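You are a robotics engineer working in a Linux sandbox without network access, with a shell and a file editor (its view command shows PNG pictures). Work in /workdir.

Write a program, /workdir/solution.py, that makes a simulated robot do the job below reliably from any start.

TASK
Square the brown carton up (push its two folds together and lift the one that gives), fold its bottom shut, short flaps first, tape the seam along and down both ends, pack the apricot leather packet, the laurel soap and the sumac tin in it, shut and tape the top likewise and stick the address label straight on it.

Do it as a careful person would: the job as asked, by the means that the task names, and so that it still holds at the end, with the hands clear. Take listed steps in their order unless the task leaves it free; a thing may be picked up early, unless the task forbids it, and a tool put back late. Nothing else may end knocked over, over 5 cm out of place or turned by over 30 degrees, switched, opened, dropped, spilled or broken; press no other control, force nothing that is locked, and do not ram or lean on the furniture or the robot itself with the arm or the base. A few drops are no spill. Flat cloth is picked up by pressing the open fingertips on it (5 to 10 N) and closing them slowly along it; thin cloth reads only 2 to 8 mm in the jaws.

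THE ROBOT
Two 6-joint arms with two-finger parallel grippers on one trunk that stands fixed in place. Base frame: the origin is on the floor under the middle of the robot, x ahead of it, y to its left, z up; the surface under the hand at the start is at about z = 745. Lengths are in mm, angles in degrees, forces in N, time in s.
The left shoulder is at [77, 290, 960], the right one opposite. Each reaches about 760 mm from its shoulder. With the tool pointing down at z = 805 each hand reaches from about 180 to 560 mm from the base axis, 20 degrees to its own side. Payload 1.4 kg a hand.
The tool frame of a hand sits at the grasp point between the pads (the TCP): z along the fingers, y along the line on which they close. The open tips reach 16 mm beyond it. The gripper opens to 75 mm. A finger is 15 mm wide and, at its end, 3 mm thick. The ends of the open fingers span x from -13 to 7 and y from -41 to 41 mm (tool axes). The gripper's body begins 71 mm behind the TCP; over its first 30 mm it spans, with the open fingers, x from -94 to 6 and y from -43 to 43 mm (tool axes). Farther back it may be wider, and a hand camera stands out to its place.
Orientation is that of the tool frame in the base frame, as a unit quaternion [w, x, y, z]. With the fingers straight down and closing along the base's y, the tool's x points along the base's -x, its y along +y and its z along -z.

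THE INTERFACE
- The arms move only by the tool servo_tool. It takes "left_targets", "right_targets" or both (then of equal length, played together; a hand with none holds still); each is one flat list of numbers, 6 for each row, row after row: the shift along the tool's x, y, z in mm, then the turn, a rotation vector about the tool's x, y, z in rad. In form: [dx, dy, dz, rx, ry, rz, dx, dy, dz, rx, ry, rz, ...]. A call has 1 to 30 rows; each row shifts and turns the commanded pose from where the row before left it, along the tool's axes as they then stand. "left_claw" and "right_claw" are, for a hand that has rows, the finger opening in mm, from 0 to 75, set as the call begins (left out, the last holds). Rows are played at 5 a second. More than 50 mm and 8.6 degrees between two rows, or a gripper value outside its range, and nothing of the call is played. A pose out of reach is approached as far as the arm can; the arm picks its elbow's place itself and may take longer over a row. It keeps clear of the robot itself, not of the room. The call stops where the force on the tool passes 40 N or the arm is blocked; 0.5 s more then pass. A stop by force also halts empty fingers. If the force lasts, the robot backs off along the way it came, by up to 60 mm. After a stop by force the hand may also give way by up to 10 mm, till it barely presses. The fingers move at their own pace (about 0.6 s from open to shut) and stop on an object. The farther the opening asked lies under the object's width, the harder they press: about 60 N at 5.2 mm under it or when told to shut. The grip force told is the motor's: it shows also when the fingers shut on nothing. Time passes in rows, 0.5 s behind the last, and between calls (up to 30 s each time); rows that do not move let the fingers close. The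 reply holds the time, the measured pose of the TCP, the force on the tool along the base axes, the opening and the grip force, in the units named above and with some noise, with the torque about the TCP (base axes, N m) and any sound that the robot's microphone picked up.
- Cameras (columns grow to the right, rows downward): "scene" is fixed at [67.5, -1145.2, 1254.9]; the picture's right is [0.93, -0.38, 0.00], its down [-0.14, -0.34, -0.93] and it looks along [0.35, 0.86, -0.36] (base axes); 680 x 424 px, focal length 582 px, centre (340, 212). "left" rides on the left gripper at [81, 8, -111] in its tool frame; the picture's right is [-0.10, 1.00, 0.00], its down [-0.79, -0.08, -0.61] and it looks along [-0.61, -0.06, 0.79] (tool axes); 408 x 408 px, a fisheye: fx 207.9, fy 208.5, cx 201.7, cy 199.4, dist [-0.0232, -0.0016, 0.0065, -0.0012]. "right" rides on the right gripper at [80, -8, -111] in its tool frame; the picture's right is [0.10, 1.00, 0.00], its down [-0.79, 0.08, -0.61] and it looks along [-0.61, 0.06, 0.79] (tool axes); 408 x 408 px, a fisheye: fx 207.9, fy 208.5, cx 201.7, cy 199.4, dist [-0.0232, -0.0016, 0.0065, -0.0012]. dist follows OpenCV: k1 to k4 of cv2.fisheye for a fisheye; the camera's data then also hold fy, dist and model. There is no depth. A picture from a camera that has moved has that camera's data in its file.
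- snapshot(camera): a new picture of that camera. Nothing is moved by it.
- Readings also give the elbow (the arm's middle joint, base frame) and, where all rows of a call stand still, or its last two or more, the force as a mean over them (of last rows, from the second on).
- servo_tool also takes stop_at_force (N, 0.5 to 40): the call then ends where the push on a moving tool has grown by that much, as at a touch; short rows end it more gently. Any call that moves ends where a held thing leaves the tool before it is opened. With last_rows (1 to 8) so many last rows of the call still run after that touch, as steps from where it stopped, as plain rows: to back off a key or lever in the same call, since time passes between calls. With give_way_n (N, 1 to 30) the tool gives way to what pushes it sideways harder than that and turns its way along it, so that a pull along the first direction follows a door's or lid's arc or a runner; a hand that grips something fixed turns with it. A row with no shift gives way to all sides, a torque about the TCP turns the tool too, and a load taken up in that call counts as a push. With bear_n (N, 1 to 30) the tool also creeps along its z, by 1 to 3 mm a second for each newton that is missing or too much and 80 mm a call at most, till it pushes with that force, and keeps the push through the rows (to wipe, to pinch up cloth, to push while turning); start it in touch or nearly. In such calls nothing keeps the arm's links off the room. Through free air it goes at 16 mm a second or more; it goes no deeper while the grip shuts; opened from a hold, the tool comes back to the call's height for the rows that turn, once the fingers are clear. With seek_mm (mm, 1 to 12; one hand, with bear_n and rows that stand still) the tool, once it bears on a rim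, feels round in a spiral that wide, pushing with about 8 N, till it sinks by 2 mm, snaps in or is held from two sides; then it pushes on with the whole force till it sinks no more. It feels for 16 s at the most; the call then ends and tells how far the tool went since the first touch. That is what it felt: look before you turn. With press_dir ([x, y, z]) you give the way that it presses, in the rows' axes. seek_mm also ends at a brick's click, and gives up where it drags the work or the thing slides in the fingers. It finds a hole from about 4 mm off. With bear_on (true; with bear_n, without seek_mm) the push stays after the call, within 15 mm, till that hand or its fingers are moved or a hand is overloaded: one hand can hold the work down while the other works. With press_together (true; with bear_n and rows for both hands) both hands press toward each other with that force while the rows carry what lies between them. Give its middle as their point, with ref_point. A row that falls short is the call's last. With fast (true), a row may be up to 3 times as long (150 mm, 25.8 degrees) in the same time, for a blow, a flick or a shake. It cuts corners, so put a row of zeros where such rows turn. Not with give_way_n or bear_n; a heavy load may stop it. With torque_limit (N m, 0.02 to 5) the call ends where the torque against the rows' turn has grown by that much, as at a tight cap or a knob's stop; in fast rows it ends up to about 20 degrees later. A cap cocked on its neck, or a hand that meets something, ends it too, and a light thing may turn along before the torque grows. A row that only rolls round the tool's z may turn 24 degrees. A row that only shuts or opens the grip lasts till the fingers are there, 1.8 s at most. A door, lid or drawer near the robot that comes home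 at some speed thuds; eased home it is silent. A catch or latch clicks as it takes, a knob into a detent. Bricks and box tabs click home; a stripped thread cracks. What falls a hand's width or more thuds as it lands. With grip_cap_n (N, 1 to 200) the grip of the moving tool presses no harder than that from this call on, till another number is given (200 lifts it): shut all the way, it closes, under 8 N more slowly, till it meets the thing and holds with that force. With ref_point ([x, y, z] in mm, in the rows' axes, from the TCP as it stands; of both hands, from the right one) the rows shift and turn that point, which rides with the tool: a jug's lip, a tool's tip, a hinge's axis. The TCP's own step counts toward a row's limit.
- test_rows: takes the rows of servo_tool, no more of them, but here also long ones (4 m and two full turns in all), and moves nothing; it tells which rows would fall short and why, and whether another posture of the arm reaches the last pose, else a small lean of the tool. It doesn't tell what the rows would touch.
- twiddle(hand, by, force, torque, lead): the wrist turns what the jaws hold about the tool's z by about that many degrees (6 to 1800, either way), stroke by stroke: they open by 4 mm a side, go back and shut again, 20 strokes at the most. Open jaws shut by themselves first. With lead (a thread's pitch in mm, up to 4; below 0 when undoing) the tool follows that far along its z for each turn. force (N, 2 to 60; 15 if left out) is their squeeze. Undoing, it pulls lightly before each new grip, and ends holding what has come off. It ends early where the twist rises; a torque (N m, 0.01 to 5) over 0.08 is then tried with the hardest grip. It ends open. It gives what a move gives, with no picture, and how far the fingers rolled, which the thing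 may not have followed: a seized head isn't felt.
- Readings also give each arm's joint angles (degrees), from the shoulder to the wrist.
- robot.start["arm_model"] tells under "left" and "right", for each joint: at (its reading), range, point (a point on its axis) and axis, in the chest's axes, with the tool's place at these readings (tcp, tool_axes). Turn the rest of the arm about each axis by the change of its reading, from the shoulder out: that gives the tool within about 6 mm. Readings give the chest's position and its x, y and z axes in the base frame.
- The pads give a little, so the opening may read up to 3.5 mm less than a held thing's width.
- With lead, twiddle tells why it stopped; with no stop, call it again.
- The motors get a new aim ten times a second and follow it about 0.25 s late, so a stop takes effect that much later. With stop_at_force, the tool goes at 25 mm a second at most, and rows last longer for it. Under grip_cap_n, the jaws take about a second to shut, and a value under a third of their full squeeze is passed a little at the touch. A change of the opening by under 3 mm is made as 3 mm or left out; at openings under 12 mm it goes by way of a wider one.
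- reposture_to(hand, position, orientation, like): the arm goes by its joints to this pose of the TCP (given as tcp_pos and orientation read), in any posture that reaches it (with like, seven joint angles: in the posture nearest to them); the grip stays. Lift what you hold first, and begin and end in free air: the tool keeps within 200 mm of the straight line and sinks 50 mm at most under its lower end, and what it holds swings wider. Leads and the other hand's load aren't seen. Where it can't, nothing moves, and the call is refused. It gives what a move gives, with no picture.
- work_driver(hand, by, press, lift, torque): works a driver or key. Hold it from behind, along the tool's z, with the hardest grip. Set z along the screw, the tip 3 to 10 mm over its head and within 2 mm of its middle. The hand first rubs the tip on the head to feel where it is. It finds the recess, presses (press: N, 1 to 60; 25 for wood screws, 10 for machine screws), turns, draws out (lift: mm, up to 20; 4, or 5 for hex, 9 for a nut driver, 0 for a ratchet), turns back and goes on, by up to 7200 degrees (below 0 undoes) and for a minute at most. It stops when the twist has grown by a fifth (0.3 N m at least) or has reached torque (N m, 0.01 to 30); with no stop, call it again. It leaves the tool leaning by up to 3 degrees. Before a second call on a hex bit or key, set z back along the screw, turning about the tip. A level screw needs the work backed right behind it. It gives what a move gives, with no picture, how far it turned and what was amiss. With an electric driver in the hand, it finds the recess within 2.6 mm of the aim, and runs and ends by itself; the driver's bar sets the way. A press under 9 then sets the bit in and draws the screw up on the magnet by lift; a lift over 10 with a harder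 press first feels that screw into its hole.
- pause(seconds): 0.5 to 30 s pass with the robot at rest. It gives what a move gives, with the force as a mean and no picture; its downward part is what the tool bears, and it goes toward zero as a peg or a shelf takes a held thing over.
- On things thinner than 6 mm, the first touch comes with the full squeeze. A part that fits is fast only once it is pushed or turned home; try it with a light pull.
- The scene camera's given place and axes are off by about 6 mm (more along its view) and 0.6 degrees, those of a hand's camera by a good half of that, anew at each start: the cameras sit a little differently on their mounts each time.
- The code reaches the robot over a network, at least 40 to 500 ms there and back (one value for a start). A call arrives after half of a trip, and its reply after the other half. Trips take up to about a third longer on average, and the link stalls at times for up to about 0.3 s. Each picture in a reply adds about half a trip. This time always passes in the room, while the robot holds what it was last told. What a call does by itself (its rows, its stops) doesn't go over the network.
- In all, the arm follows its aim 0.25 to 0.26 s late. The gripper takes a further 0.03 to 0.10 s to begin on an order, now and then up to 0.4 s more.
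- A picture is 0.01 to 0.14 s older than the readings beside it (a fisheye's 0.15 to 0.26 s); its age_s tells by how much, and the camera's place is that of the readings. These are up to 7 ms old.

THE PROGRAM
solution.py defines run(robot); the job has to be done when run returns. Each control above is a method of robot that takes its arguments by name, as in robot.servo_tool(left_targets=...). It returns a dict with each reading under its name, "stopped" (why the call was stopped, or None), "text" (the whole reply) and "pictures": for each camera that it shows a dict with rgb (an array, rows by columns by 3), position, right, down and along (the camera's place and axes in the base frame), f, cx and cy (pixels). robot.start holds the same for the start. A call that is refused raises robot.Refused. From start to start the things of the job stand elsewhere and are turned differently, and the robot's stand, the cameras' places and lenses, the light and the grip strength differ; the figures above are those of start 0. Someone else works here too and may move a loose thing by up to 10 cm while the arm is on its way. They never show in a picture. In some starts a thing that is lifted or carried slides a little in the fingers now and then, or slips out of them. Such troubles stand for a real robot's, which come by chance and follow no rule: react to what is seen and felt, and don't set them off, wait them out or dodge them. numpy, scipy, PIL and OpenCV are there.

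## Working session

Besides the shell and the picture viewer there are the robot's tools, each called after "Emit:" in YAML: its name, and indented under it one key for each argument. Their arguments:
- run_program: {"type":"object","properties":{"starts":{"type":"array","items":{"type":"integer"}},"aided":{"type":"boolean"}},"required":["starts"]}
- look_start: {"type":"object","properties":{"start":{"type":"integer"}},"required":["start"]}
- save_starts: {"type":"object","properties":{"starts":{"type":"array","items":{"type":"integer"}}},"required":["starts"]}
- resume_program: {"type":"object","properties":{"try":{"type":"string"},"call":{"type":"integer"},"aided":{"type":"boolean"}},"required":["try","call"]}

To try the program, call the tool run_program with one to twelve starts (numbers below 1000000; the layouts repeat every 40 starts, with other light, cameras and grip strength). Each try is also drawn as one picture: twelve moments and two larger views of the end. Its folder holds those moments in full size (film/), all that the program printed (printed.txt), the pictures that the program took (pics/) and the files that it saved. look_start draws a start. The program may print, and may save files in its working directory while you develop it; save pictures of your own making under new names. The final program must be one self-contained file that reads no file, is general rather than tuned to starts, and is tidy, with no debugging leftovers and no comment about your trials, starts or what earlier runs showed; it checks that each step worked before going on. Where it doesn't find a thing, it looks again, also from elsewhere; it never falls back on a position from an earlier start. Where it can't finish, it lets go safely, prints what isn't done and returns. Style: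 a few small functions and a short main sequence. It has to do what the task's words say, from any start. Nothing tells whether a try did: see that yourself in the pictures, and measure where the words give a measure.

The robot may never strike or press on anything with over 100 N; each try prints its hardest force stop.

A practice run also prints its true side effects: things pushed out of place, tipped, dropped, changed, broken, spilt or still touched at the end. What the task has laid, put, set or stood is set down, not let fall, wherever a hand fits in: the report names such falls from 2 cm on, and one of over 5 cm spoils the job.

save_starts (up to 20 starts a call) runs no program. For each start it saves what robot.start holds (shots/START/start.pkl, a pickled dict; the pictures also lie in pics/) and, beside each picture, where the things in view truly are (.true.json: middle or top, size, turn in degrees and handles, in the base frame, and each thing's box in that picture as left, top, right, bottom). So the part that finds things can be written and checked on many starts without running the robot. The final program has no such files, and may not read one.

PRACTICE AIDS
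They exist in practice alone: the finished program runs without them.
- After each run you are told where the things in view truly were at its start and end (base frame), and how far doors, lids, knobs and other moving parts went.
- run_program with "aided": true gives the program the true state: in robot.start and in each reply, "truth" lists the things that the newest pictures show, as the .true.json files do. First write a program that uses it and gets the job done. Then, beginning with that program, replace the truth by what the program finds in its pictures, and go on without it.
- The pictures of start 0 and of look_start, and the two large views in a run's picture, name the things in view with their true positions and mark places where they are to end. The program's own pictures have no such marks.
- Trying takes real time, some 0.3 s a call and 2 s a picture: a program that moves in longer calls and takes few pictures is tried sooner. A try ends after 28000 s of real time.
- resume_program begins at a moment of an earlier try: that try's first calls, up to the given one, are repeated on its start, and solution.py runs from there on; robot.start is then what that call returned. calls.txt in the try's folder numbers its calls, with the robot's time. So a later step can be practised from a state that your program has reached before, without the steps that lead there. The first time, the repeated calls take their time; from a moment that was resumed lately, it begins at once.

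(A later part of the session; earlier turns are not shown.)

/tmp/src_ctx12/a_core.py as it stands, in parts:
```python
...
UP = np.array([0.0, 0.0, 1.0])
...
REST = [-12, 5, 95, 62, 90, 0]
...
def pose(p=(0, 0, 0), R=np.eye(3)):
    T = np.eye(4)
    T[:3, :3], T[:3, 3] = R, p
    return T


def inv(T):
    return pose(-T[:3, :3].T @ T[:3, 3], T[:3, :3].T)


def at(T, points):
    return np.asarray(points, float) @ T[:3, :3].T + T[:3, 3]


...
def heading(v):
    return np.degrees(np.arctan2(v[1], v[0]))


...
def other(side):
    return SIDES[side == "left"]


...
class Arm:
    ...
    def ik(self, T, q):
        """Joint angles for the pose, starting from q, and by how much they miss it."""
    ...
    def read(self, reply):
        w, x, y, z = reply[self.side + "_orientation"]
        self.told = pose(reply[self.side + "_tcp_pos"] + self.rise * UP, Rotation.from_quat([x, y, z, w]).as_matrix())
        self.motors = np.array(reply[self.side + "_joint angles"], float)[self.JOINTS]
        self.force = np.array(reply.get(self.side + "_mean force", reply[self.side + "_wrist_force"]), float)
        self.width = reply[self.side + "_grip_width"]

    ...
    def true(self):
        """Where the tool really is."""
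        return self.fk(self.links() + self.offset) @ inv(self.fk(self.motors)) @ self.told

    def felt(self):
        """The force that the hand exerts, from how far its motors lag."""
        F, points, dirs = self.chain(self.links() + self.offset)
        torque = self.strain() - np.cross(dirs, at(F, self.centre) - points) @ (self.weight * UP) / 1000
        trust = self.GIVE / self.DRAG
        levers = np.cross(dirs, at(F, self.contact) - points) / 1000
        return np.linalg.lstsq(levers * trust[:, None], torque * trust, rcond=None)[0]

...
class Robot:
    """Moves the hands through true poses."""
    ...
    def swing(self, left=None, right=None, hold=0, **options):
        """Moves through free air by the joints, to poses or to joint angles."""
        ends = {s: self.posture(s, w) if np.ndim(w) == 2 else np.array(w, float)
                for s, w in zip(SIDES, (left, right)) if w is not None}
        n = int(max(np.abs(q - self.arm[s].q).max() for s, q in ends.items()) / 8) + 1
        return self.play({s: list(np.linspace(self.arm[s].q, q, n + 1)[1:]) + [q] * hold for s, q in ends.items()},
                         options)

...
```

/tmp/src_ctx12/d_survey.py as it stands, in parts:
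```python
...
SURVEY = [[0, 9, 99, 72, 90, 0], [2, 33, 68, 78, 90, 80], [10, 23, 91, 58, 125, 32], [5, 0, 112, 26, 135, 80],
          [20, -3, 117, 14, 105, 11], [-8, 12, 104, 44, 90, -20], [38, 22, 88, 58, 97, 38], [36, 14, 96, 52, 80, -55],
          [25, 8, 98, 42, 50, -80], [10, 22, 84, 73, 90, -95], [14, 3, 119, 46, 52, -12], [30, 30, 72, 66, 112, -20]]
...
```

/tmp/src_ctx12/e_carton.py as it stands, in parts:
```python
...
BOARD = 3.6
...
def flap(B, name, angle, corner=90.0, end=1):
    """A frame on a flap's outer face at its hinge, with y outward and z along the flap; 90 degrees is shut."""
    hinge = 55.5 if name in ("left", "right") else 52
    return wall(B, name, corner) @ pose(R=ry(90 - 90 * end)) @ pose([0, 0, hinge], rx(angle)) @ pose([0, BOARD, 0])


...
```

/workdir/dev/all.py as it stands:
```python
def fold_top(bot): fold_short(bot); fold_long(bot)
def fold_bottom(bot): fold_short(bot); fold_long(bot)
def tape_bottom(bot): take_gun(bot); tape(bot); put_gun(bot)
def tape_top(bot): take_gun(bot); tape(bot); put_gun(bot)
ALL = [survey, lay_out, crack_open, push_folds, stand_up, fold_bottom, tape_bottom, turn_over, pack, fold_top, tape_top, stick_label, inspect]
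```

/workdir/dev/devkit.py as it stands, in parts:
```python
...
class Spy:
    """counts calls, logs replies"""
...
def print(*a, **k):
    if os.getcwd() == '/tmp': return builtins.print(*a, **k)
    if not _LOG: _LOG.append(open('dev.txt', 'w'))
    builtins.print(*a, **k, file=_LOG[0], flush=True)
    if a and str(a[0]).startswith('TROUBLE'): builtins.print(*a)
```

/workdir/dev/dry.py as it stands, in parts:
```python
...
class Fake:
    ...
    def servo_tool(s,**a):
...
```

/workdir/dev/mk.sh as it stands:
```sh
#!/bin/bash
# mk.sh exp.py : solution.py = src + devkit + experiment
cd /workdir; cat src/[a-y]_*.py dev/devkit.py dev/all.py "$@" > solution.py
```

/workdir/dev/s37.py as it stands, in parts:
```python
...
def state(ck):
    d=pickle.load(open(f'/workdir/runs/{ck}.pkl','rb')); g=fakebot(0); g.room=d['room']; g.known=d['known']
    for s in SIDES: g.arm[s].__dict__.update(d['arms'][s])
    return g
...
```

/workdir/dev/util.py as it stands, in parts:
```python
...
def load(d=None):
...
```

```bash
cd /workdir && for s in 18 23 2 7 14; do echo "== $s"; sed -n '/checkpoint tape_bottom/,/checkpoint turn_over/p' runs/079_start$s/dev.txt | cut -c1-190 | grep -v "^[0-9]* \(15\|gripped\|tipped\|pivot\)" | head -26; done
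```

```text
== 18
checkpoint tape_bottom at call 314
314  l [369.  82. 989.] e[-1. -1.  1.] a0 P[-0.5  0.7  1.2] w75 r [ 396. -444.  834.] e[ 1.  0. -1.] a0 P[-1.5  0.3  1.8] w50
      soap[ 399 -299  766]y-88t0
span [[-89.6  76.3  23.2]
 [-91.  -76.4  20.1]]
321 grip l [288. -11. 902.] e[-1. -3.  1.] a1 P[-0.9 -1.1  3.6] w75 r [ 322. -160.  899.] e[-3.  1. -2.] a1 P[-1.7  5.   0.4] w75
     Ft1
323 mid l [346.  -3. 998.] e[ -4. -10.  12.] a4 P[ 0.7 -2.7  0. ] w75 r [ 357. -134.  987.] e[-7. 15.  1.] a4 P[-2.7 -3.6  5.2] w75
     C[ 411 -133  876]y11t90 Rb98
325 up l [ 421.   -6. 1019.] e[ -9. -20.  13.] a5 P[-0.3  0.5  0.3] w75 r [ 414. -124. 1014.] e[-7. 19.  8.] a5 P[-0.4 -0.1  0.1] w75
     aflet[ 795 -149  878]y-83t0 eeder[535 279 787]y-90t0
329 end l [537. -15. 951.] e[-14. -22.   4.] a4 P[-0.8  1.2  0.2] w75 r [ 535. -127.  949.] e[-8. 22.  2.] a5 P[-0.3 -0.5  0.1] w75
332 free l [540.  18. 984.] e[-1. -1. -1.] a0 P[-0.8  1.2  0.5] w75 r [ 531. -159.  983.] e[-0.  1. -2.] a0 P[-0.  -0.3  0.1] w75
      fit [336, 338, 340, 342] [ 6.2  2.3  0.5 -0.1 -3.1 -5.1 -0.2 -3.7 -0.8] 0.24
0.2378331911286382 [513.3 -66.8 858.5]
TROUBLE the flap is not between the fingers ['turn_over', 'set_upright']
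349 trouble l [404.  15. 881.] e[-1. -3. -1.] a0 P[ 3.  -0.6 -1.8] w0 r [ 380. -369.  998.] e[ 1. -1. -1.] a0 P[0.  0.2 0.2] w75
     C[ 434 -159  876]y13t90 R87
== 23
checkpoint tape_bottom at call 313
313  l [373.  86. 985.] e[-1.  2. -3.] a1 P[-1.2  1.1  1.3] w75 r [ 343. -527.  838.] e[-1. -4.  1.] a1 P[ 1.1  0.2 -0.6] w50
span [[-89.4  79.2  19.9]
 [-89.9 -78.9  20.8]]
320 grip l [291.  -6. 899.] e[-1.  0. -2.] a0 P[-0.  -3.3  1.6] w75 r [ 327. -160.  899.] e[-2. -1. -1.] a1 P[ 0.3  8.  -0.5] w75
     Ft1
322 mid l [351.   7. 987.] e[-1. -1.  1.] a1 P[-0.  -4.5  0.6] w75 r [ 364. -149.  984.] e[-2. -0. -2.] a1 P[0.3 6.9 0.2] w75
     C[ 427 -142  914]y6t89
324 up l [ 429.   11. 1006.] e[-1. -2.  0.] a1 P[-1.1 -4.2  0.9] w75 r [ 422. -142. 1005.] e[ 0.  1. -2.] a1 P[0.9 6.2 0.4] w75
     C[ 449 -144  912]y-1t89
     C[ 466 -142  858]y87t87 Rt1
328 end l [542. -15. 975.] e[ -9. -23.  28.] a7 P[-1.9  0.9 -3.8] w75 r [ 541. -131.  975.] e[-2. 18. 28.] a6 P[ 1.   3.  -4.5] w74
     C[ 487 -144  865]y157t87 Lb93 aflet[ 723 -189  878]y-87t0
331 free l [535.  19. 991.] e[-6.  0.  6.] a2 P[-0.2 -0.2 -2.2] w75 r [ 532. -155. 1011.] e[ 1.  5. 26.] a5 P[ 0.2  0.7 -5.3] w74
     C[ 488 -157  864]y134t82 Rb95
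  call 332 heard: thud
      fit [335, 337, 339, 341] [-6.4  7.4  0.6 -0.7 -3.3  1.4 -2.2 -0.  -1.3] 0.26
0.25556798600079056 [500.6 -61.7 857.9]
TROUBLE the flap is not between the fingers ['turn_over', 'set_upright']
348 trouble l [391.  22. 879.] e[-0.  2. -3.] a0 P[-0.2  0.  -1. ] w0 r [ 380. -371.  999.] e[ 0. -3. -1.] a1 P[ 0.4  0.4 -1. ] w75
     C[ 475 -230  751]y92t4
== 2
checkpoint tape_bottom at call 314
314  l [368.  84. 988.] e[-0.  2.  0.] a0 P[-0.  -0.2 -0.2] w75 r [ 320. -540.  839.] e[-0.  1.  1.] a0 P[-0.5  0.1  1. ] w50
     e gun[ 370 -516  779]y5t0
span [[-88.3  77.5  23.1]
 [-87.6 -76.5  24.9]]
321 grip l [286.  -9. 902.] e[ 0. -1.  1.] a1 P[ 3.1 -8.7 -3.2] w75 r [ 322. -159.  903.] e[-0.  2.  3.] a0 P[-2.7  3.2  0.8] w75
     C[ 399 -134  877]y14t90 Ft1
323 mid l [349.   6. 987.] e[ 1. -1.  0.] a1 P[ 0.4 -5.8 -0.3] w75 r [ 362. -147.  987.] e[0. 2. 0.] a1 P[-0.5  5.2  0.7] w75
     C[ 415 -137  918]y5t90
325 up l [ 428.   12. 1007.] e[-2. -1. -0.] a1 P[-0.4 -5.6  0.1] w75 r [ 422. -140. 1008.] e[0. 4. 1.] a1 P[0.2 4.7 0.7] w75
     C[ 423 -137  910]y-3t91
     C[ 463 -136  878]y0t90 Rt2
329 end l [549.   5. 944.] e[-2. -2. -3.] a1 P[-0.4 -4.2 -0.4] w75 r [ 540. -144.  945.] e[-3.  5. -2.] a1 P[ 0.2  3.6 -0.3] w75
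     C[ 496 -134  858]y88t87 Rb97 aflet[ 726 -112  878]y-83t0
332 free l [541.  21. 982.] e[-0.  2. -3.] a0 P[ 0.6 -0.9  0.1] w75 r [ 532. -158.  986.] e[1. 2. 1.] a0 P[-0.3 -0.6  0.1] w75
     C[ 497 -134  858]y89t87
      fit [335, 337, 339, 341] [-1.6  1.5  1.  -1.9 -3.2 -1.5  1.7 -0.4  3. ] 0.46
0.4580271619368525 [505.5 -67.5 856.7]
     C[ 497 -133  863]y76t89 Rt1
     Bt-1 C[ 411 -145  871]y-165t89 Rb96
     C[ 434 -135  831]y-165t89
355 down l [431.  13. 910.] e[-1.  4. -5.] a1 P[-0.1 -0.6 -1.1] w3 r [ 381. -367. 1003.] e[1. 1. 1.] a0 P[ 0.8 -0.3 -2.6] w75
     Bt1 C[ 451 -132  802]y-165t90
      fit [359, 361, 363, 365] [-2.3  4.5  0.6 -2.3  2.2  1.8  2.8  0.5  0.9] 0.47
0.47384648093374304 [434.7 -65.5 802. ] 14.556249846223086
checkpoint turn_over at call 365
== 7
checkpoint tape_bottom at call 315
315  l [371.  81. 990.] e[0. 1. 1.] a0 P[ 0.4 -0.6 -1.3] w75 r [ 419. -467.  834.] e[-2.  0. -1.] a1 P[-1.   0.4  1.7] w50
     e gun[ 489 -447  779]y-1t0
span [[-86.9  81.4  18. ]
 [-87.1 -78.9  20.2]]
323 grip l [289.  -7. 898.] e[ 0.  3. -4.] a1 P[ 2.3 -8.3 -2.2] w75 r [ 324. -163.  900.] e[ 1. -0. -2.] a1 P[-3.3  3.8  0.7] w75
     C[ 421 -138  877]y14t90
325 mid l [350.   8. 986.] e[ 0.  2. -0.] a0 P[ 0.7 -7.2 -0.9] w75 r [ 366. -151.  984.] e[ 3. -0. -3.] a1 P[-1.8  4.5  1.4] w75
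     C[ 435 -140  917]y5t90
327 up l [ 430.   14. 1009.] e[0. 1. 2.] a1 P[-0.1 -7.1 -0.9] w75 r [ 422. -142. 1005.] e[-0.  2. -2.] a0 P[0.1 5.1 1. ] w75
     C[ 437 -137  912]y-1t89 Rb98
     C[ 487 -139  881]y2t89
331 end l [549.   5. 942.] e[-2. -2. -5.] a1 P[-0.9 -3.7 -0.7] w75 r [ 542. -149.  941.] e[-0.  1. -5.] a1 P[ 0.1  4.3 -0.2] w75
     C[ 525 -140  859]y87t87 Rb97
334 free l [542.  20. 984.] e[ 1.  1. -1.] a0 P[ 0.6 -1.1 -0.6] w75 r [ 531. -160.  985.] e[ 1. -0. -0.] a0 P[-0.2  0.1 -0.4] w75
     C[ 525 -140  858]y88t87
      fit [337, 339, 341, 343] [ 9.  -3.8 -1.3 -0.3 -1.5 -0.3  0.2  1.3  5.6] 0.39
0.39393890872306647 [516.  -72.8 858.3]
     Bt-1 C[ 524 -146  864]y91t90 Rt1
     C[ 424 -151  872]y-166t88 Lb91 Rb96
     Bt0 C[ 453 -142  835]y-165t89
358 down l [430.   9. 912.] e[ 0.  3. -4.] a1 P[-0.4 -0.2 -0.3] w3 r [ 383. -367. 1000.] e[ 3.  1. -2.] a0 P[ 0.1 -0.2 -0.9] w75
     Bt1 C[ 473 -139  806]y-165t90
      fit [362, 364, 366, 368] [ 0.3  1.8  1.3 -2.7 -0.1 -1.2  3.7  1.3 -5.5] 0.43
0.4266618853610863 [437.3 -68.2 801.6] 15.321081403418564
checkpoint turn_over at call 368
== 14
checkpoint tape_bottom at call 336
336  l [375.  85. 993.] e[-1.  0.  1.] a0 P[ 0.4 -0.3 -0.2] w75 r [ 347. -513.  840.] e[1. 0. 1.] a0 P[-0.7  0.1  1.3] w50
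span [[-89.   80.   20.1]
 [-85.5 -77.5  24.7]]
343 grip l [293.  -4. 903.] e[-1.  1. -2.] a1 P[ 0.5 -4.2  2.1] w75 r [ 330. -157.  908.] e[2. 2. 3.] a1 P[-3.3  3.   0.8] w75
     C[ 422 -129  877]y14t90
345 mid l [351.   8. 986.] e[-2. -0.  0.] a0 P[ 0.7 -6.   0.8] w75 r [ 367. -148.  988.] e[2. 0. 1.] a0 P[-0.4  6.4  0. ] w75
     C[ 435 -134  917]y5t90
347 up l [ 429.   13. 1007.] e[-1. -1.  1.] a0 P[-0.2 -5.5  0.9] w75 r [ 422. -142. 1007.] e[0. 1. 1.] a0 P[0.7 6.1 0.3] w75
     C[ 446 -135  909]y-3t90 Rb100 Rt1
     C[ 477 -136  878]y-10t91 Rt2
351 end l [548.   6. 944.] e[-3. -1. -2.] a0 P[-0.5 -4.1 -0.2] w75 r [ 541. -146.  944.] e[-1.  4. -3.] a1 P[ 0.3  4.  -0.3] w75
     C[ 511 -132  860]y120t87 Rt1
354 free l [542.  19. 982.] e[ 1. -0. -4.] a1 P[ 1.1 -0.6  0.3] w75 r [ 532. -158.  988.] e[1. 2. 3.] a0 P[ 0.7  0.1 -0.4] w75
     C[ 510 -132  858]y89t87 Rb99
      fit [358, 360, 362, 364] [-4.9  3.4  0.8  0.3 -3.3 -2.1  0.8 -0.9  5.3] 0.4
0.4017031345206329 [502.1 -65.7 858.9]
     C[ 508 -135  864]y89t89
     Bt-1 C[ 423 -148  868]y-165t90 Rb98
     C[ 451 -139  830]y-165t90
378 down l [425.  10. 916.] e[-7.  1.  1.] a1 P[ 0.9  0.  -2.3] w3 r [ 383. -367. 1003.] e[ 4.  2. -0.] a0 P[ 0.1 -0.3 -1.4] w75
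     Bt-0 C[ 460 -137  802]y-165t90
      fit [382, 384, 386, 388] [-9.1  1.7 -0.4 -1.6  2.6  1.2  4.1  2.4 -6. ] 0.47
0.46833176171920365 [427.9 -68.3 802.7] 13.615095340129313
checkpoint turn_over at call 388
```

```bash
cd /workdir && for s in 14 2; do echo "== $s"; sed -n '/checkpoint turn_over/,$p' runs/079_start$s/dev.txt | cut -c1-230 | grep -v "fit \[\| out l\| in l\|gripped l" | tail -22; done; grep -h "^[0-9-]*:[0-9-]* " runs/079_start{2,7,14,18,23}/dev.txt | sed 's/ [0-9]* free.*//' | grep "^-"
```

```text
== 14
      soap[429 -31 788]y-166t15
      soap[435 -23 767]y-166t4 Lt-1
tin [ 442.4 -374.6  740.9] 0.0 1.28 0.62
tin [ 446.6 -374.4  741.6] -0.0 1.06 0.53
     c tin[ 468 -358  764]y-85t3
      soap[436 -21 767]y-167t4 C[ 460 -135  802]y-166t90 Lt-3 acket[446 -96 762]y-167t0 c tin[490 -11 780]y-46t10
      soap[431 -19 766]y-168t4 C[ 461 -131  802]y-166t90 Lt-2 acket[446 -94 762]y-166t0 c tin[487 -10 765]y-46t0
0.4557195471692962 [429.8 -62.9 803.3] 13.359569603959562
checkpoint pack at call 462
462  l [ 379.  368. 1003.] e[-1.  0. -0.] a0 P[-0.1  0.1  0.3] w60 r [ 380.  -94. 1059.] e[ 2. -0.  7.] a1 P[ 0.9  1.6 -4.5] w64
9:-5 25:-10 40:0 56:12 72:16 87:16 103:9 119:0 135:-12 150:-25 166:-34 166:-34 486 free l [466. -83. 788.] e[-37. -22. -17.] a7 P[ 4.2  0.1 -2. ] w3 r [484. -69. 910.] e[18.  4.  7.] a4 P[-2.  -0.1 -1.4] w0
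      soap[400 -39 765]y-173t0 B92 C[ 421 -153  802]y-170t90 L88 Lt30 R88 Rt6 acket[ 408 -115  762]y-171t0 c tin[456 -35 765]y-51t0
12:5 26:1 41:6 56:7 70:8 85:13 100:-10 114:-13 129:-14 143:-3 158:2 158:-0 514 free l [354. -83. 812.] e[ 5. -5.  3.] a1 P[-0.4 -0.2 -1.4] w3 r [371. -77. 901.] e[-7. -5. -6.] a3 P[ 1.4  1.2 -1.7] w0
      soap[416 -23 765]y-160t0 C[ 446 -137  803]y-166t90 Lt23 Rt83 acket[426 -95 763]y-158t0 c tin[473 -12 765]y-52t0
12:8 28:16 43:18 59:12 74:-3 90:-5 90:-5 529 free l [437. -50. 864.] e[-0. 18. -3.] a3 P[-0.1 -2.5 -1.6] w3 r [ 434. -110.  928.] e[  0. -27. -19.] a7 P[0.1 5.4 1.1] w28
      soap[411   2 765]y-162t0 Bt4 C[ 436 -114  803]y-168t90 Ft2 acket[417 -70 762]y-161t0 c tin[468  11 765]y-55t0
12:13 28:23 43:33 59:39 74:40 90:38 90:37 547 free l [406.  -5. 927.] e[-18.  30. -20.] a9 P[ 1.4 -3.2  3.4] w30 r [ 464. -149.  877.] e[15. -4. 20.] a3 P[ 0.   3.8 -8.5] w70
      soap[416 -47 768]y-123t2 Bt0 C[ 509 -121  803]y-128t88 Lt24 Rt86 acket[ 468 -101  764]y-123t2 c tin[460  -7 769]y-17t2
  call 549 STOP stopped in row 4 (right hand): the held thing left the tool; the commanded pose is now the measured one
TROUBLE what the right hand held has slipped out ['fold_top', 'fold_long', 'see_box', 'look_round', 'go', 'play', '<genexpr>', '_spy_send', 'send']
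550 trouble l [412. -17. 934.] e[0. 0. 0.] a0 P[0. 0. 0.] w27 r [ 454. -217.  882.] e[0. 0. 0.] a0 P[0. 0. 0.] w70
      soap[424 -68 764]y-129t0 Bt-1 C[ 508 -149  802]y-134t90 Ft-6 Rt85 acket[ 470 -126  762]y-129t0 c tin[471 -33 765]y-23t0
== 2
     acket[301 278 760]y-106t0
     Lb91 acket[436 -91 777]y-164t17
     Rb90 acket[436 -91 762]y-165t0
soap [ 297.7 -399.2  744.4] 97.0 1.18 0.66
soap [ 296.  -396.2  739. ] 98.0 1.19 0.73
      soap[ 293 -396  766]y-82t0
      soap[415 -34 787]y-165t14 Lb90 Rt0
      soap[424 -26 765]y-164t0 Lt-1
tin [ 396.5 -389.9  741.7] -0.0 1.31 0.62
tin [ 402.9 -389.9  740.3] -0.0 0.96 0.58
     c tin[ 400 -380  763]y-86t0 e gun[ 371 -516  779]y4t0
     c tin[478 -14 783]y-46t13
      soap[421 -27 765]y-165t0 acket[436 -93 762]y-166t0 c tin[475 -14 765]y-47t0
0.48617556134027123 [434.7 -64.4 803.4] 14.80763985070771
checkpoint pack at call 437
437  l [382. 371. 999.] e[ 2.  3. -3.] a0 P[-0.4 -0.5  0.9] w61 r [ 341. -117. 1033.] e[-2. -0.  2.] a0 P[ 0.9  0.5 -1.1] w63
11:-5 27:-13 42:1 58:13 73:14 89:9 104:-1 120:-2 135:-3 151:-5 166:-6 166:-7 461 free l [512. -60. 801.] e[-3. -3. -4.] a1 P[-1.8  1.2  2.7] w2 r [481. -68. 907.] e[2. 1. 3.] a0 P[ 0.9  0.4 -2.8] w0
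      soap[416 -31 765]y-165t0 C[ 446 -136  802]y-165t90 Ft0 Lt101 Rt3 acket[431 -97 762]y-166t0 c tin[471 -18 765]y-47t0
13:6 27:7   call 475 STOP ['right hand out of reach, approached as far as the arm can: row 2 (row 2: the arm would meet the other arm; short by 3.0 mm and 0.0 degrees)']
TROUBLE the near flap does not fold ['fold_top', 'fold_short', 'bend', 'press']
476 trouble l [363. -72. 903.] e[ 2.  1. -1.] a1 P[-3.8 -1.3 -1.2] w3 r [345. -78. 905.] e[-14.  -4.  -0.] a3 P[ 5.5  1.7 -4.8] w0
      soap[419 -26 765]y-164t0 Bt2 C[ 452 -131  802]y-164t90 Rt32 acket[436 -92 762]y-165t0 c tin[473 -12 765]y-45t0
-18:-13 -3:-15 13:-6 28:-1 44:2 59:3 75:4 90:-1 90:-1
-18:-12 -3:-17 13:-6 28:2 44:7 59:15 75:21 90:1 90:1
-18:-11 -2:-17 13:-7 29:0 44:2 59:6 75:5 90:0 90:0
-15:-14 0:-17 15:-7 30:-3 45:4 60:6 75:3 90:-1 90:-3
-15:-12 0:-15 15:-6 30:-1 45:3 60:5 75:4 90:-3 90:-3
```

```bash
cd /workdir/dev && cat util.py | head -60; cat s37.py
```

```text
import sys,json,glob,os
for _f in sorted(glob.glob('/workdir/src/[a-y]_*.py')): exec(compile(open(_f).read(),_f,'exec'))
import pickle
np.set_printoptions(precision=1, suppress=True, linewidth=200)
def start(st): return pickle.load(open(f'/workdir/shots/{st%40}/start.pkl','rb'))
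def truth(st):
    T={}
    for c in ('scene','left','right'):
        for t in json.load(open(f'/workdir/shots/{st%40}/pics/000_{c}.true.json'))['things']: T[t['name']]=t
    return T
def line(im,v,A,B,f=1,col=(0,255,0)):
    uv=(v.pixels(np.linspace(A,B,20))+.5)*f-.5
    cv2.polylines(im,[np.round(np.clip(uv,-5000,5000)*16).astype(np.int32)],False,col,1,cv2.LINE_AA,4)
def big(v,f): return cv2.resize(v.rgb[:,:,::-1],None,fx=f,fy=f,interpolation=cv2.INTER_CUBIC if f>=1 else cv2.INTER_AREA)
def grid(ims,n):
    h=max(i.shape[0] for i in ims); w=max(i.shape[1] for i in ims)
    ims=[cv2.copyMakeBorder(i,0,h-i.shape[0],0,w-i.shape[1],0) for i in ims]
    while len(ims)%n: ims.append(ims[0]*0)
    return np.vstack([np.hstack(ims[i:i+n]) for i in range(0,len(ims),n)])
def lastrun(k=-1): return sorted(glob.glob('/workdir/runs/*_start*'),key=lambda s:(int(s.split('/')[-1].split('_')[0]),os.path.getmtime(s)))[k]
def fix_arm(a):
    a.twist = np.zeros((6, 4, 4)); a.twist[:, :3, :3] = np.cross(np.eye(3), a.axis[:, None]); a.twist[:, :3, 3] = np.cross(a.point, a.axis)
    a.load = getattr(a, 'load', []); a.rise = getattr(a, 'rise', 0.); a.tint = getattr(a, 'tint', np.array([.24, .36, 4.58]))
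def fakebot(st=14):
    return Robot(type('S',(),dict(start=start(st))))
def load(d=None):
    d=d or lastrun()
    if not d.startswith('/'): d=sorted(glob.glob('/workdir/runs/'+d+'*'))[0]
    L=pickle.load(open(d+'/log.pkl','rb'));arms={}
    for s in SIDES: arms[s]=Arm.__new__(Arm);arms[s].__dict__.update(L['arms'][s]);fix_arm(arms[s])
    V=[]
    for x in L['views']:
        v=View.__new__(View);v.__dict__.update(x);v.arm=arms.get(x['arm']);v.balls=getattr(v,'balls',[]);v.covered=getattr(v,'covered',[]);V.append(v)
    return V,arms,L['log']
def label(im,t):
    im=np.ascontiguousarray(im);cv2.putText(im,str(t),(4,16),0,.55,(0,0,0),3);cv2.putText(im,str(t),(4,16),0,.55,(0,255,255),1);return im
def ortho(v,B,x0,x1,y0,y1,z,res=.5,step=20):
    X,Y=np.meshgrid(np.arange(x0,x1,res),np.arange(y1,y0,-res))
    im=cv2.remap(np.ascontiguousarray(v.rgb[:,:,::-1]),v.pixels(at(B,np.dstack([X,Y,X*0+z]))).astype(np.float32),None,cv2.INTER_CUBIC)
    for x in range(int(np.ceil(x0/step))*step,x1,step):
        for y in range(int(np.ceil(y0/step))*step,y1,step): cv2.circle(im,(int((x-x0)/res),int((y1-y)/res)),2 if x%100==0 and y%100==0 else 1,(255,255,0),-1)
        cv2.putText(im,str(x),(int((x-x0)/res)-10,10),0,.35,(255,255,255))
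    for y in range(int(np.ceil(y0/step))*step,y1,step): cv2.putText(im,str(y),(0,int((y1-y)/res)+4),0,.35,(255,255,255))
    return im
def save(im,n='a'): cv2.imwrite(f'/workdir/v/{n}.png',im)
def sheet(d=None,n=4,crop=(100,60,560,424),f=.8,sel=None,name='a'):
    V,_,_=load(d);ims=[]
    for v in (V if sel is None else V[sel]):
        if v.arm is None: im=v.rgb[crop[1]:crop[3],crop[0]:crop[2],::-1]
        else: im=v.rgb[:crop[3]-crop[1],:,::-1]
        ims.append(label(cv2.resize(im,None,fx=f,fy=f,interpolation=cv2.INTER_AREA if f<1 else cv2.INTER_CUBIC),f"{v.n} {getattr(v,'tag','')}"))
    save(grid(ims,n),name)
def mosaic(V,x0,x1,y0,y1,z,res=1.,step=50):
    X,Y=np.meshgrid(np.arange(x0,x1,res),np.arange(y1,y0,-res)); st=[]
    for v in V:
        if v.arm is None: continue
        uv=v.pixels(np.dstack([X,Y,X*0+z])).astype(np.float32)
        im=cv2.remap(v.rgb,uv,None,cv2.INTER_CUBIC).astype(np.float32); im[cv2.remap(v.clear(),uv,None,cv2.INTER_NEAREST)==0]=np.nan; st.append(im)
    import warnings; warnings.simplefilter('ignore')
    im=np.nan_to_num(np.nanmedian(np.array(st),0)).astype(np.uint8)[:,:,::-1].copy()
from util import *
def state(ck):
    d=pickle.load(open(f'/workdir/runs/{ck}.pkl','rb')); g=fakebot(0); g.room=d['room']; g.known=d['known']
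    for s in SIDES: g.arm[s].__dict__.update(d['arms'][s])
    return g
if __name__=='__main__':
  for st in (0,6,27,19):
    g=state(f'078_start{st}/ck_lay_out'); C=g.known['carton']; a=g.arm['right']; a.width=28
    for z in (45,12,-2):
        q=g.posture('right',at_edge(C,-143,z)); c,r=a.balls(q); d=g.spaces(c,[n for n in g.room if n!='trunk'])[0]-r; k=d.argmin()
        print(st,z,q.round(),k,len(r),c[0,k].round(),r[k],d[k].round())
```

```bash
cd /workdir/dev && cat > s40.py <<'E'
from s37 import *
def track(run,ck,calls,side,contact,name):
    g=state(f'{run}/{ck}'); L=pickle.load(open(f'/workdir/runs/{run}/log.pkl','rb'))['log']; B=g.known['box']; F=flap(B,name,0,g.known['corner'])@pose([0,-BOARD,0])
    for n,kind,r in L:
        if n in calls and kind=='servo_tool':
            P={}
            for s,a in g.arm.items():
                a.read(r); off=a.offset.copy(); a.offset=0*off; a.aim=a.ik(r['sent'][s],a.motors)[0]; a.offset=off; a.sense=np.zeros(6); P[s]=a.true()
            a=g.arm[side]; a.contact=contact
            p=at(inv(F)@P[side],contact); h=at(inv(F)@P[other(side)],[-1,0,16])
            print(n,'tip',p.round(),'ang',round(np.degrees(np.arctan2(-p[1],p[2]))),'r',round(np.hypot(p[1],p[2])),'felt',a.felt()@F[:3,:3],'holder',h.round())
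if __name__=='__main__':
    track('079_start14','ck_pack',range(471,484),'right',(-1,0,14),'far'); print()
    track('079_start2','ck_pack',range(445,458),'right',(-1,0,14),'far'); print()
    track('079_start12','ck_stand_up',range(196,208),'left',(-1,14,14),'left'); print()
    track('079_start0','ck_stand_up',range(210,221),'left',(-1,14,14),'left')
E
python3 s40.py
```

```text
471 tip [ 8. 14. 57.] ang -14 r 59 felt [-0.3 -1.  -1.7] holder [ -27. -219.   41.]
472 tip [  7. -16.  50.] ang 18 r 52 felt [-0.4 -2.3 -2. ] holder [ -27. -219.   41.]
473 tip [  7. -25.  46.] ang 29 r 52 felt [-0.5 -2.5 -2.5] holder [ -27. -221.   41.]
474 tip [  8. -28.  45.] ang 32 r 53 felt [-0.4 -2.6 -4.3] holder [ -26. -223.   41.]
475 tip [  7. -31.  36.] ang 40 r 48 felt [-0.2 -2.3 -6.8] holder [ -26. -223.   41.]
476 tip [  6. -24.  24.] ang 45 r 34 felt [-0.1 -2.6 -8.1] holder [ -26. -224.   41.]
477 tip [  6. -14.  15.] ang 42 r 21 felt [-0.4 -2.1 -7.7] holder [ -26. -230.   41.]
478 tip [  6. -10.  10.] ang 45 r 14 felt [-0.1 -1.5 -6.5] holder [ -25. -233.   41.]
479 tip [ 6. -6.  3.] ang 64 r 6 felt [-0.3  1.3 -7.6] holder [ -26. -233.   41.]
480 tip [ 7.  1. -5.] ang -172 r 5 felt [-0.6  2.2 -7.5] holder [ -26. -233.   41.]
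481 tip [  9.   5. -10.] ang -152 r 12 felt [-0.6  1.7 -6.7] holder [ -26. -232.   41.]
482 tip [  9.   5. -10.] ang -152 r 12 felt [-0.6  1.  -6.3] holder [ -26. -232.   41.]

445 tip [ 8. 57. 51.] ang -48 r 76 felt [-0.2  3.5 -2.8] holder [ -27. -219.   40.]
446 tip [ 8. 12. 58.] ang -11 r 59 felt [-0.2 -1.3 -1.8] holder [ -27. -217.   41.]
447 tip [  8. -19.  45.] ang 23 r 49 felt [-0.4 -2.6 -1.2] holder [ -26. -218.   40.]
448 tip [ 10. -26.  44.] ang 30 r 51 felt [-0.6 -2.7 -2. ] holder [ -26. -221.   40.]
449 tip [ 10. -28.  44.] ang 32 r 52 felt [-0.3 -2.7 -4.3] holder [ -26. -222.   40.]
450 tip [ 10. -34.  34.] ang 45 r 48 felt [-0.3 -2.2 -6.4] holder [ -26. -222.   40.]
451 tip [ 10. -38.  18.] ang 65 r 41 felt [-0.2 -2.1 -6.1] holder [ -25. -223.   40.]
452 tip [ 10. -40.  -3.] ang 94 r 40 felt [-0.1  0.1 -6.1] holder [ -25. -225.   40.]
453 tip [ 11. -38. -13.] ang 109 r 40 felt [-0.2  2.  -6.2] holder [ -25. -226.   41.]
454 tip [ 11. -35. -21.] ang 121 r 41 felt [-0.5  4.8 -8.4] holder [ -26. -226.   40.]
455 tip [ 11. -27. -30.] ang 138 r 40 felt [-0.5  5.4 -7. ] holder [ -26. -225.   40.]
456 tip [ 10. -24. -46.] ang 152 r 52 felt [-0.1  5.2 -3.7] holder [ -26. -225.   40.]
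457 tip [ 10. -24. -47.] ang 154 r 53 felt [ 0.1  4.  -2.7] holder [ -25. -225.   40.]

196 tip [ 0. 34. 28.] ang -50 r 44 felt [-0.  -0.4 -1. ] holder [  -4. -159.  -15.]
197 tip [ 0. 34. 28.] ang -50 r 44 felt [-0.  -0.2 -0.7] holder [  -4. -160.  -15.]
198 tip [-1. 46. 36.] ang -52 r 58 felt [-0.   0.3  0.1] holder [  -4. -160.  -15.]
199 tip [ 1. 11. 61.] ang -10 r 62 felt [-0.2 -1.2  0.2] holder [  -5. -153.  -14.]
200 tip [ 0. -2. 64.] ang 2 r 64 felt [-0.9 -2.9  0.1] holder [  -5. -154.  -14.]
201 tip [-3. -8. 56.] ang 8 r 56 felt [-0.8 -3.1 -2.4] holder [  -5. -153.  -14.]
202 tip [ -6. -14.  47.] ang 16 r 49 felt [-0.5 -3.1 -2.5] holder [  -5. -153.  -14.]
203 tip [ -4. -23.  45.] ang 27 r 50 felt [-0.1 -4.3 -4.2] holder [  -4. -156.  -14.]
204 tip [ -4. -30.  42.] ang 36 r 52 felt [ 0.6 -5.6 -7.8] holder [  -4. -158.  -13.]
205 tip [ -5. -36.  41.] ang 41 r 55 felt [  1.9  -6.7 -13.6] holder [  -5. -161.  -15.]
206 tip [ -5. -43.  37.] ang 49 r 56 felt [  3.   -6.7 -18.7] holder [  -5. -161.  -16.]
207 tip [ -4. -43.  35.] ang 51 r 55 felt [  2.3  -5.9 -17.1] holder [  -5. -161.  -16.]

210 tip [ 3. 31. 32.] ang -44 r 45 felt [ 0.4 -1.2 -2.5] holder [  -2. -159.  -13.]
211 tip [ 3. 31. 32.] ang -44 r 45 felt [ 0.4 -1.2 -2.3] holder [  -2. -159.  -13.]
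212 tip [ 0. 39. 45.] ang -41 r 59 felt [ 0.1 -0.2 -0.3] holder [  -2. -159.  -13.]
213 tip [ 3.  9. 61.] ang -8 r 62 felt [ 0.2 -2.7 -1.4] holder [  -3. -155.  -12.]
214 tip [-1. -7. 60.] ang 7 r 60 felt [-0.1 -3.9 -1.4] holder [  -2. -153.  -11.]
215 tip [ -1. -13.  55.] ang 13 r 56 felt [ 0.2 -3.9 -4.8] holder [  -2. -153.  -10.]
216 tip [ -1. -23.  51.] ang 24 r 56 felt [ 0.3 -3.8 -4.7] holder [  -2. -153.  -10.]
217 tip [ -2. -30.  47.] ang 33 r 55 felt [ 0.2 -3.9 -4.7] holder [  -3. -154.  -10.]
218 tip [ -2. -40.  38.] ang 47 r 55 felt [ 0.4 -3.7 -6.4] holder [  -2. -154.  -10.]
219 tip [ -1. -49.  24.] ang 64 r 54 felt [ 0.2 -2.1 -7.1] holder [  -2. -155.  -10.]
220 tip [ -0. -51.   8.] ang 81 r 52 felt [ 0.5 -1.2 -7.7] holder [  -2. -158.  -11.]
```

```bash
cd /workdir && cat > dev/e40.py <<'E'
def resync(g, side, like=True):
    arm = g.arm[side]; x, y, z, w = Rotation.from_matrix(arm.sent[:3, :3]).as_quat()
    r = g.robot.reposture_to(hand=side, position=(arm.sent[:3, 3] - arm.rise * UP).tolist(), orientation=[w, x, y, z], like=np.insert(arm.aim, 2, 0).tolist())
    builtins.print([l for l in r['text'].split('\n') if not l.startswith(('left_', 'right_', 'chest'))])
    arm.read(r)
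def run(robot):
    g = Robot(Spy(robot)); a = g.arm['right']
    def tour(tag):
        for q in (SURVEY[0], SURVEY[4], SURVEY[6], REST):
            g.swing(right=q, hold=2); builtins.print(tag, a.felt(), (a.true() - a.goal)[:3, 3], g.reply['time'])
    g.swing(left=REST); tour('clean')
    robot.servo_tool(right_targets=[6., -5., 4., 0.02, 0., 0.03]); tour('spoilt')
    resync(g, 'right'); builtins.print(a.felt(), (a.true() - a.goal)[:3, 3]); tour('synced')
    r = robot.test_rows(right_targets=[0., 0., 0., 0., 0., 0.]); builtins.print(r['text'])
    r = robot.test_rows(right_targets=[0., 0., -900., 0., 0., 0.]); builtins.print(r['text'])
E
dev/mk.sh dev/e40.py
```

```text
(no output)
```

Emit:
run_program:
  starts: [14]
  aided: true

```text
start 14: the program ran to its end; ended at 40 s after 17 calls; force stops 0; side effects: none; picture: runs/080_start14/film.png
truly, at the start (base frame, mm): apricot leather packet middle [402.0, 390.0, 760.0], turned -170.0 degrees; brown carton inside top [446.0, -24.0, 823.0], turned -90.0 degrees; laurel soap middle [360.0, -362.0, 766.0], turned -90.0 degrees; sumac tin middle [460.0, -366.0, 763.0], turned -94.0 degrees; address label middle [427.0, 255.0, 825.0], turned -170.0 degrees; brown carton back bottom flap middle [402.0, -174.0, 756.0], turned to 0.0 degrees (shut 90.0, open 0.0); brown carton right bottom flap middle [406.0, -209.0, 749.0], turned to -0.0 degrees (shut 90.0, open 0.0); brown carton left bottom flap middle [406.0, 11.0, 753.0], turned to 0.0 degrees (shut 90.0, open 0.0); label feeder middle [433.0, 222.0, 787.0], turned -170.0 degrees; brown carton front bottom flap middle [402.0, -24.0, 747.0], turned to 0.0 degrees (shut 90.0, open 0.0); brown carton back wall middle [496.0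, -173.0, 756.0], turned to 178.0 degrees (shut 90.0, open 0.0); brown carton right wall middle [496.0, -209.0, 749.0], turned to 2.0 degrees (shut 90.0, open 0.0); brown carton left wall middle [495.0, 12.0, 753.0], turned to 2.0 degrees (shut 90.0, open 0.0); label tray middle [420.0, 297.0, 751.0], turned -170.0 degrees; brown carton back top flap middle [590.0, -173.0, 756.0], turned to 0.0 degrees (shut 90.0, open 0.0); brown carton right top flap middle [586.0, -208.0, 749.0], turned to -0.0 degrees (shut 90.0, open 0.0)
truly, at the end (base frame, mm): apricot leather packet middle [402.0, 390.0, 760.0], turned -170.0 degrees; brown carton inside top [446.0, -24.0, 823.0], turned -90.0 degrees; laurel soap middle [360.0, -362.0, 766.0], turned -90.0 degrees; sumac tin middle [460.0, -366.0, 763.0], turned -94.0 degrees; address label middle [427.0, 255.0, 825.0], turned -170.0 degrees; red tape gun middle [416.0, -493.0, 779.0], turned -4.0 degrees; tape gun tray middle [420.0, -449.0, 751.0], turned -94.0 degrees; label tray middle [420.0, 297.0, 751.0], turned -170.0 degrees; label feeder middle [433.0, 222.0, 787.0], turned -170.0 degrees; balcony door left sash middle [589.0, 541.0, 1107.0], slid to 0.0 (shut 0.0, open 600.0); brown carton right bottom flap middle [406.0, -209.0, 749.0], turned to -0.0 degrees (shut 90.0, open 0.0); brown carton back bottom flap middle [402.0, -174.0, 756.0], turned to 0.0 degrees (shut 90.0, open 0.0); brown carton right wall middle [496.0, -209.0, 749.0], turned to 2.0 degrees (shut 90.0, open 0.0); brown carton back wall middle [496.0, -173.0, 756.0], turned to 178.0 degrees (shut 90.0, open 0.0); brown carton right top flap middle [586.0, -208.0, 749.0], turned to -0.0 degrees (shut 90.0, open 0.0); brown carton back top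 flap middle [590.0, -173.0, 756.0], turned to 0.0 degrees (shut 90.0, open 0.0)
truly, parts that move: brown carton back bottom flap turns from 90 (shut) to 0 (open) degrees: 0 at the start, 0 to 0 on the way, 0 at the end; brown carton right bottom flap turns from 90 (shut) to 0 (open) degrees: -0 at the start, -0 to -0 on the way, -0 at the end; brown carton left bottom flap turns from 90 (shut) to 0 (open) degrees: 0 at the start, 0 to 0 on the way, 0 at the end; brown carton front bottom flap turns from 90 (shut) to 0 (open) degrees: 0 at the start, 0 to 0 on the way, 0 at the end; brown carton back wall turns from 90 (shut) to 0 (open) degrees: 178 at the start, 178 to 178 on the way, 178 at the end; brown carton right wall turns from 90 (shut) to 0 (open) degrees: 2 at the start, 2 to 2 on the way, 2 at the end; brown carton left wall turns from 90 (shut) to 0 (open) degrees: 2 at the start, 2 to 2 on the way, 2 at the end; brown carton back top flap turns from 90 (shut) to 0 (open) degrees: 0 at the start, 0 to 0 on the way, 0 at the end
clean [0.5 0.4 2.3] [-3.4 -1.1 -1.9] 4.7
clean [ 3.2 -0.1 -2.7] [-2.6  2.8  0.9] 7.6
clean [ 0.3  0.1 -1. ] [-0.5  0.6  1. ] 10.2
clean [ 0.4  0.3 -0.9] [-1.5 -1.3  1.8] 13.8
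spoilt [ 1.2  0.3 11.6] [-7.3 -3.  -9.1] 17.0
spoilt [-4.3  0.8  3.2] [ 0.1 -6.5 -8.2] 20.1
spoilt [-1.2  0.3  2.9] [ 6.6 -5.4 -9.6] 22.8
spoilt [-1.4  1.1  6.7] [-5.  -3.6 -6.8] 26.2
['time: 27.4']
[-0.   0.2  1. ] [-3.1 -0.5  0.6]
synced [0.4 0.2 0.1] [-2.2 -0.9  0. ] 29.4
synced [-0.6 -0.1  0.5] [-0.1 -0.7  0.4] 32.5
synced [-0.3 -0.3  2.1] [-2.  -0.9 -1.4] 35.2
synced [-0.3  0.6  1.9] [-3.1 -2.  -0.7] 38.8
every row is in reach
right hand would fall short: row 1 (row 1: joint 4 at its end (1 is at the shoulder); short by 784.0 mm and 0.0 degrees; no clear posture reaches the last pose from here)
```

```bash
cd /workdir && python3 - <<'E'
s=open('dev/e40.py').read()
a=s.index("    g.swing(left=REST)")
s=s[:a]+'''    g.swing(left=REST)
    for q in (SURVEY[1], SURVEY[3], SURVEY[8]):
        g.swing(right=q); resync(g, 'right'); g.swing(right=REST); tour('synced')
    robot.servo_tool(right_targets=[6., -5., 4., 0.02, 0., 0.03])
    resync(g, 'right'); tour('synced')
'''
s=s.replace("    builtins.print([l for l","    (lambda *a: 0)([l for l")
open('dev/e40.py','w').write(s)
E
dev/mk.sh dev/e40.py
```

```text
(no output)
```

Emit:
resume_program:
  try: "080_start14"
  call: 0
  aided: true

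```text
refused: call: 1 to 17 in that try
```

Emit:
run_program:
  starts: [14]
  aided: true

```text
start 14: the program ran to its end; ended at 81 s after 28 calls; force stops 0; side effects: none; picture: runs/081_start14/film.png
truly, at the start (base frame, mm): apricot leather packet middle [402.0, 390.0, 760.0], turned -170.0 degrees; brown carton inside top [446.0, -24.0, 823.0], turned -90.0 degrees; laurel soap middle [360.0, -362.0, 766.0], turned -90.0 degrees; sumac tin middle [460.0, -366.0, 763.0], turned -94.0 degrees; address label middle [427.0, 255.0, 825.0], turned -170.0 degrees; brown carton back bottom flap middle [402.0, -174.0, 756.0], turned to 0.0 degrees (shut 90.0, open 0.0); brown carton right bottom flap middle [406.0, -209.0, 749.0], turned to -0.0 degrees (shut 90.0, open 0.0); brown carton left bottom flap middle [406.0, 11.0, 753.0], turned to 0.0 degrees (shut 90.0, open 0.0); label feeder middle [433.0, 222.0, 787.0], turned -170.0 degrees; brown carton front bottom flap middle [402.0, -24.0, 747.0], turned to 0.0 degrees (shut 90.0, open 0.0); brown carton back wall middle [496.0, -173.0, 756.0], turned to 178.0 degrees (shut 90.0, open 0.0); brown carton right wall middle [496.0, -209.0, 749.0], turned to 2.0 degrees (shut 90.0, open 0.0); brown carton left wall middle [495.0, 12.0, 753.0], turned to 2.0 degrees (shut 90.0, open 0.0); label tray middle [420.0, 297.0, 751.0], turned -170.0 degrees; brown carton back top flap middle [590.0, -173.0, 756.0], turned to 0.0 degrees (shut 90.0, open 0.0); brown carton right top flap middle [586.0, -208.0, 749.0], turned to -0.0 degrees (shut 90.0, open 0.0)
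truly, at the end (base frame, mm): apricot leather packet middle [402.0, 390.0, 760.0], turned -170.0 degrees; brown carton inside top [446.0, -24.0, 823.0], turned -90.0 degrees; laurel soap middle [360.0, -362.0, 766.0], turned -90.0 degrees; sumac tin middle [460.0, -366.0, 763.0], turned -94.0 degrees; address label middle [427.0, 255.0, 825.0], turned -170.0 degrees; red tape gun middle [416.0, -493.0, 779.0], turned -4.0 degrees; tape gun tray middle [420.0, -449.0, 751.0], turned -94.0 degrees; label tray middle [420.0, 297.0, 751.0], turned -170.0 degrees; label feeder middle [433.0, 222.0, 787.0], turned -170.0 degrees; balcony door left sash middle [589.0, 541.0, 1107.0], slid to 0.0 (shut 0.0, open 600.0); brown carton right bottom flap middle [406.0, -209.0, 749.0], turned to -0.0 degrees (shut 90.0, open 0.0); brown carton back bottom flap middle [402.0, -174.0, 756.0], turned to 0.0 degrees (shut 90.0, open 0.0); brown carton right wall middle [496.0, -209.0, 749.0], turned to 2.0 degrees (shut 90.0, open 0.0); brown carton back wall middle [496.0, -173.0, 756.0], turned to 178.0 degrees (shut 90.0, open 0.0); brown carton right top flap middle [586.0, -208.0, 749.0], turned to -0.0 degrees (shut 90.0, open 0.0); brown carton back top flap middle [590.0, -173.0, 756.0], turned to 0.0 degrees (shut 90.0, open 0.0)
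truly, parts that move: brown carton back bottom flap turns from 90 (shut) to 0 (open) degrees: 0 at the start, 0 to 0 on the way, 0 at the end; brown carton right bottom flap turns from 90 (shut) to 0 (open) degrees: -0 at the start, -0 to -0 on the way, -0 at the end; brown carton left bottom flap turns from 90 (shut) to 0 (open) degrees: 0 at the start, 0 to 0 on the way, 0 at the end; brown carton front bottom flap turns from 90 (shut) to 0 (open) degrees: 0 at the start, 0 to 0 on the way, 0 at the end; brown carton back wall turns from 90 (shut) to 0 (open) degrees: 178 at the start, 178 to 178 on the way, 178 at the end; brown carton right wall turns from 90 (shut) to 0 (open) degrees: 2 at the start, 2 to 2 on the way, 2 at the end; brown carton left wall turns from 90 (shut) to 0 (open) degrees: 2 at the start, 2 to 2 on the way, 2 at the end; brown carton back top flap turns from 90 (shut) to 0 (open) degrees: 0 at the start, 0 to 0 on the way, 0 at the end
synced [-0.1  0.2 -0.7] [ 0.5 -0.6 -0.1] 12.8
synced [-1.1  0.1  1. ] [ 0.6 -1.4  0.4] 15.9
synced [ 0.  -0.2  0.9] [-1.1  0.5 -1.3] 18.6
synced [ 0.2  0.9 -0.6] [ 1.6 -4.8 -0.6] 22.1
synced [ 0.2  0.2 -0. ] [-0.8 -0.6 -0.6] 34.1
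synced [-0.8  0.   0.6] [-0.5 -0.6  0.6] 37.3
synced [ 0.3  0.3 -1.2] [-0.5 -0.1  1.1] 40.1
synced [ 0.3  0.4 -1.1] [ 1.2 -1.6  1. ] 43.5
synced [0.4 0.2 2. ] [-2.1 -0.6 -2.3] 57.3
synced [-0.6  0.2  0.7] [-0.2 -2.1  0.2] 60.6
synced [-0.3 -0.5  2.3] [-1.4  0.3 -1.9] 63.3
synced [0.1 0.3 0.1] [-0.8 -1.5  0.5] 66.8
synced [ 0.2 -0.1  0.9] [-0.7  0.6 -1.6] 71.2
synced [ 1.7  0.2 -1.4] [0.6 0.9 1.2] 74.3
synced [ 0.2  0.6 -2. ] [ 1.8 -0.7  0.5] 77.0
synced [ 0.3  0.2 -0.2] [-2.  -0.5  0.5] 80.5
```

```bash
cd /workdir/dev && cat s39.py; grep -h "^slid" ../runs/079_start*/dev.txt | tr '\n' ' '; for s in 0 2 7 12 14 18 23; do python3 - $s <<'E'
import sys; from s37 import *
g=state(f'079_start{sys.argv[1]}/ck_fold_bottom'); B=g.known['box']; v=B[:2,3]-[60,-300]
g2=state(f'079_start{sys.argv[1]}/ck_stand_up'); B2=g2.known['box']
print(sys.argv[1],B2[:3,3],B[:3,3],'d',round(np.hypot(*v)),'dy',round(heading(B[:3,0])-heading(v)), g.arm['right'].offset)
E
done
```

```text
from s37 import *
g=fakebot(14); hold_gun(g,inv(GUN_GRIP)); a=g.arm['right']; lo,hi=a.limits()
def scan(B,path):
    g.known['box']=B; q=np.array([20,20,60,70,60,90.]); out=[]
    for x,z,al in path:
        q,miss=a.ik(rolling(g,x,z,al),q); m=np.minimum(q-lo,hi-q); p=a.chain(q)[1]
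        out.append((m.min()-miss,f'{x}j{m.argmin()+1}',np.hypot(*(p[3,:2]-[60,-300]))))
    return out
if __name__=='__main__':
  for h,near in ((130.5,39),(130.5,45),(59.3,39),(59.3,45)):
    far=[(160,10,66),(138,4,73),(126,4,76),(122,46,68),(125,76,64),(96,80,65)]
    nr=[(40,71,52),(-30,71,near+5),(-101,71,near+3),(-130,70,near+1),(-145,70,near+1),(-145,50,near),(-125,50,near),(-125,14,near+1),(-145,110,50)]
    print('h',h,'alpha',near)
    for dy in (-32,-24,-17,-10):
        row=[]
        for d in ((380,395,410,425,440) if h>100 else (410,430,450,470,490)):
            B=pose([60+d*np.cos(np.radians(34)),-300+d*np.sin(np.radians(34)),TABLE+h],rz(34+dy))
            o=scan(B,far+nr); f=min(o[:6]); n=min(o[6:]); row.append(f'{d}:{f[0]:3.0f} {f[1]:5s}/{n[0]:3.0f} {n[1]:6s} r{min(x[2] for x in o):3.0f}|')
        print(dy,*row)
slid [-0.4  1.1] slid [5.3 5.3] slid [2.2 3.7] slid [2.7 3.4] slid [0.3 1.4] slid [-0.3  2.5] slid [ 3.2 -0.4] slid [3.3 0.9] slid [ 0.1 -1. ] slid [-0.  -1.1] slid [-0.1  0.1] slid [0.  0.5] slid [-0.1  0.2] slid [-0.2  0.6] slid [0.8 2.7] slid [0.9 0.7] slid [ 0.2 -0. ] slid [ 0.2 -0.3] slid [0.5 3. ] slid [-0.  1.] slid [-0.7 -0.3] slid [-0.6 -0.5] slid [-0.5  3.3] slid [-0.2 -0.5] slid [-0.2 -0.4] slid [-0.  -0.8] slid [ 0.1 -0.8] slid [-0.2 -1. ] 0 [399.6 -60.5 878.6] [396.7 -60.1 879.2] d 413 dy -22 [-2.5  0.3  0.2  2.3 -1.3  4.4]
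2 [399.5 -63.3 877. ] [390.8 -64.4 875.9] d 406 dy -22 [-0.9  0.  -0.  -1.3 -0.1 -0.6]
7 [400.1 -63.4 875.7] [396.7 -63.6 874.1] d 411 dy -22 [ 0.1  0.3  0.4  2.   1.2 -2.5]
12 [401.7 -63.1 876.5] [395.7 -70.  876.5] d 407 dy -20 [ 1.   0.1  0.3  2.1 -0.6 -0.2]
14 [404.3 -61.6 877.6] [400.1 -59.2 877.2] d 417 dy -23 [-0.2  0.3  0.6  2.3  2.1 -2.9]
18 [396.6 -64.  876.8] [392.2 -64.4 877. ] d 407 dy -21 [0.  0.1 0.1 1.9 2.1 3.3]
23 [396.6 -62.2 876.2] [398.2 -62.8 875.9] d 413 dy -22 [ 0.3 -0.1 -0.1 -0.   0.5 -0.1]
```

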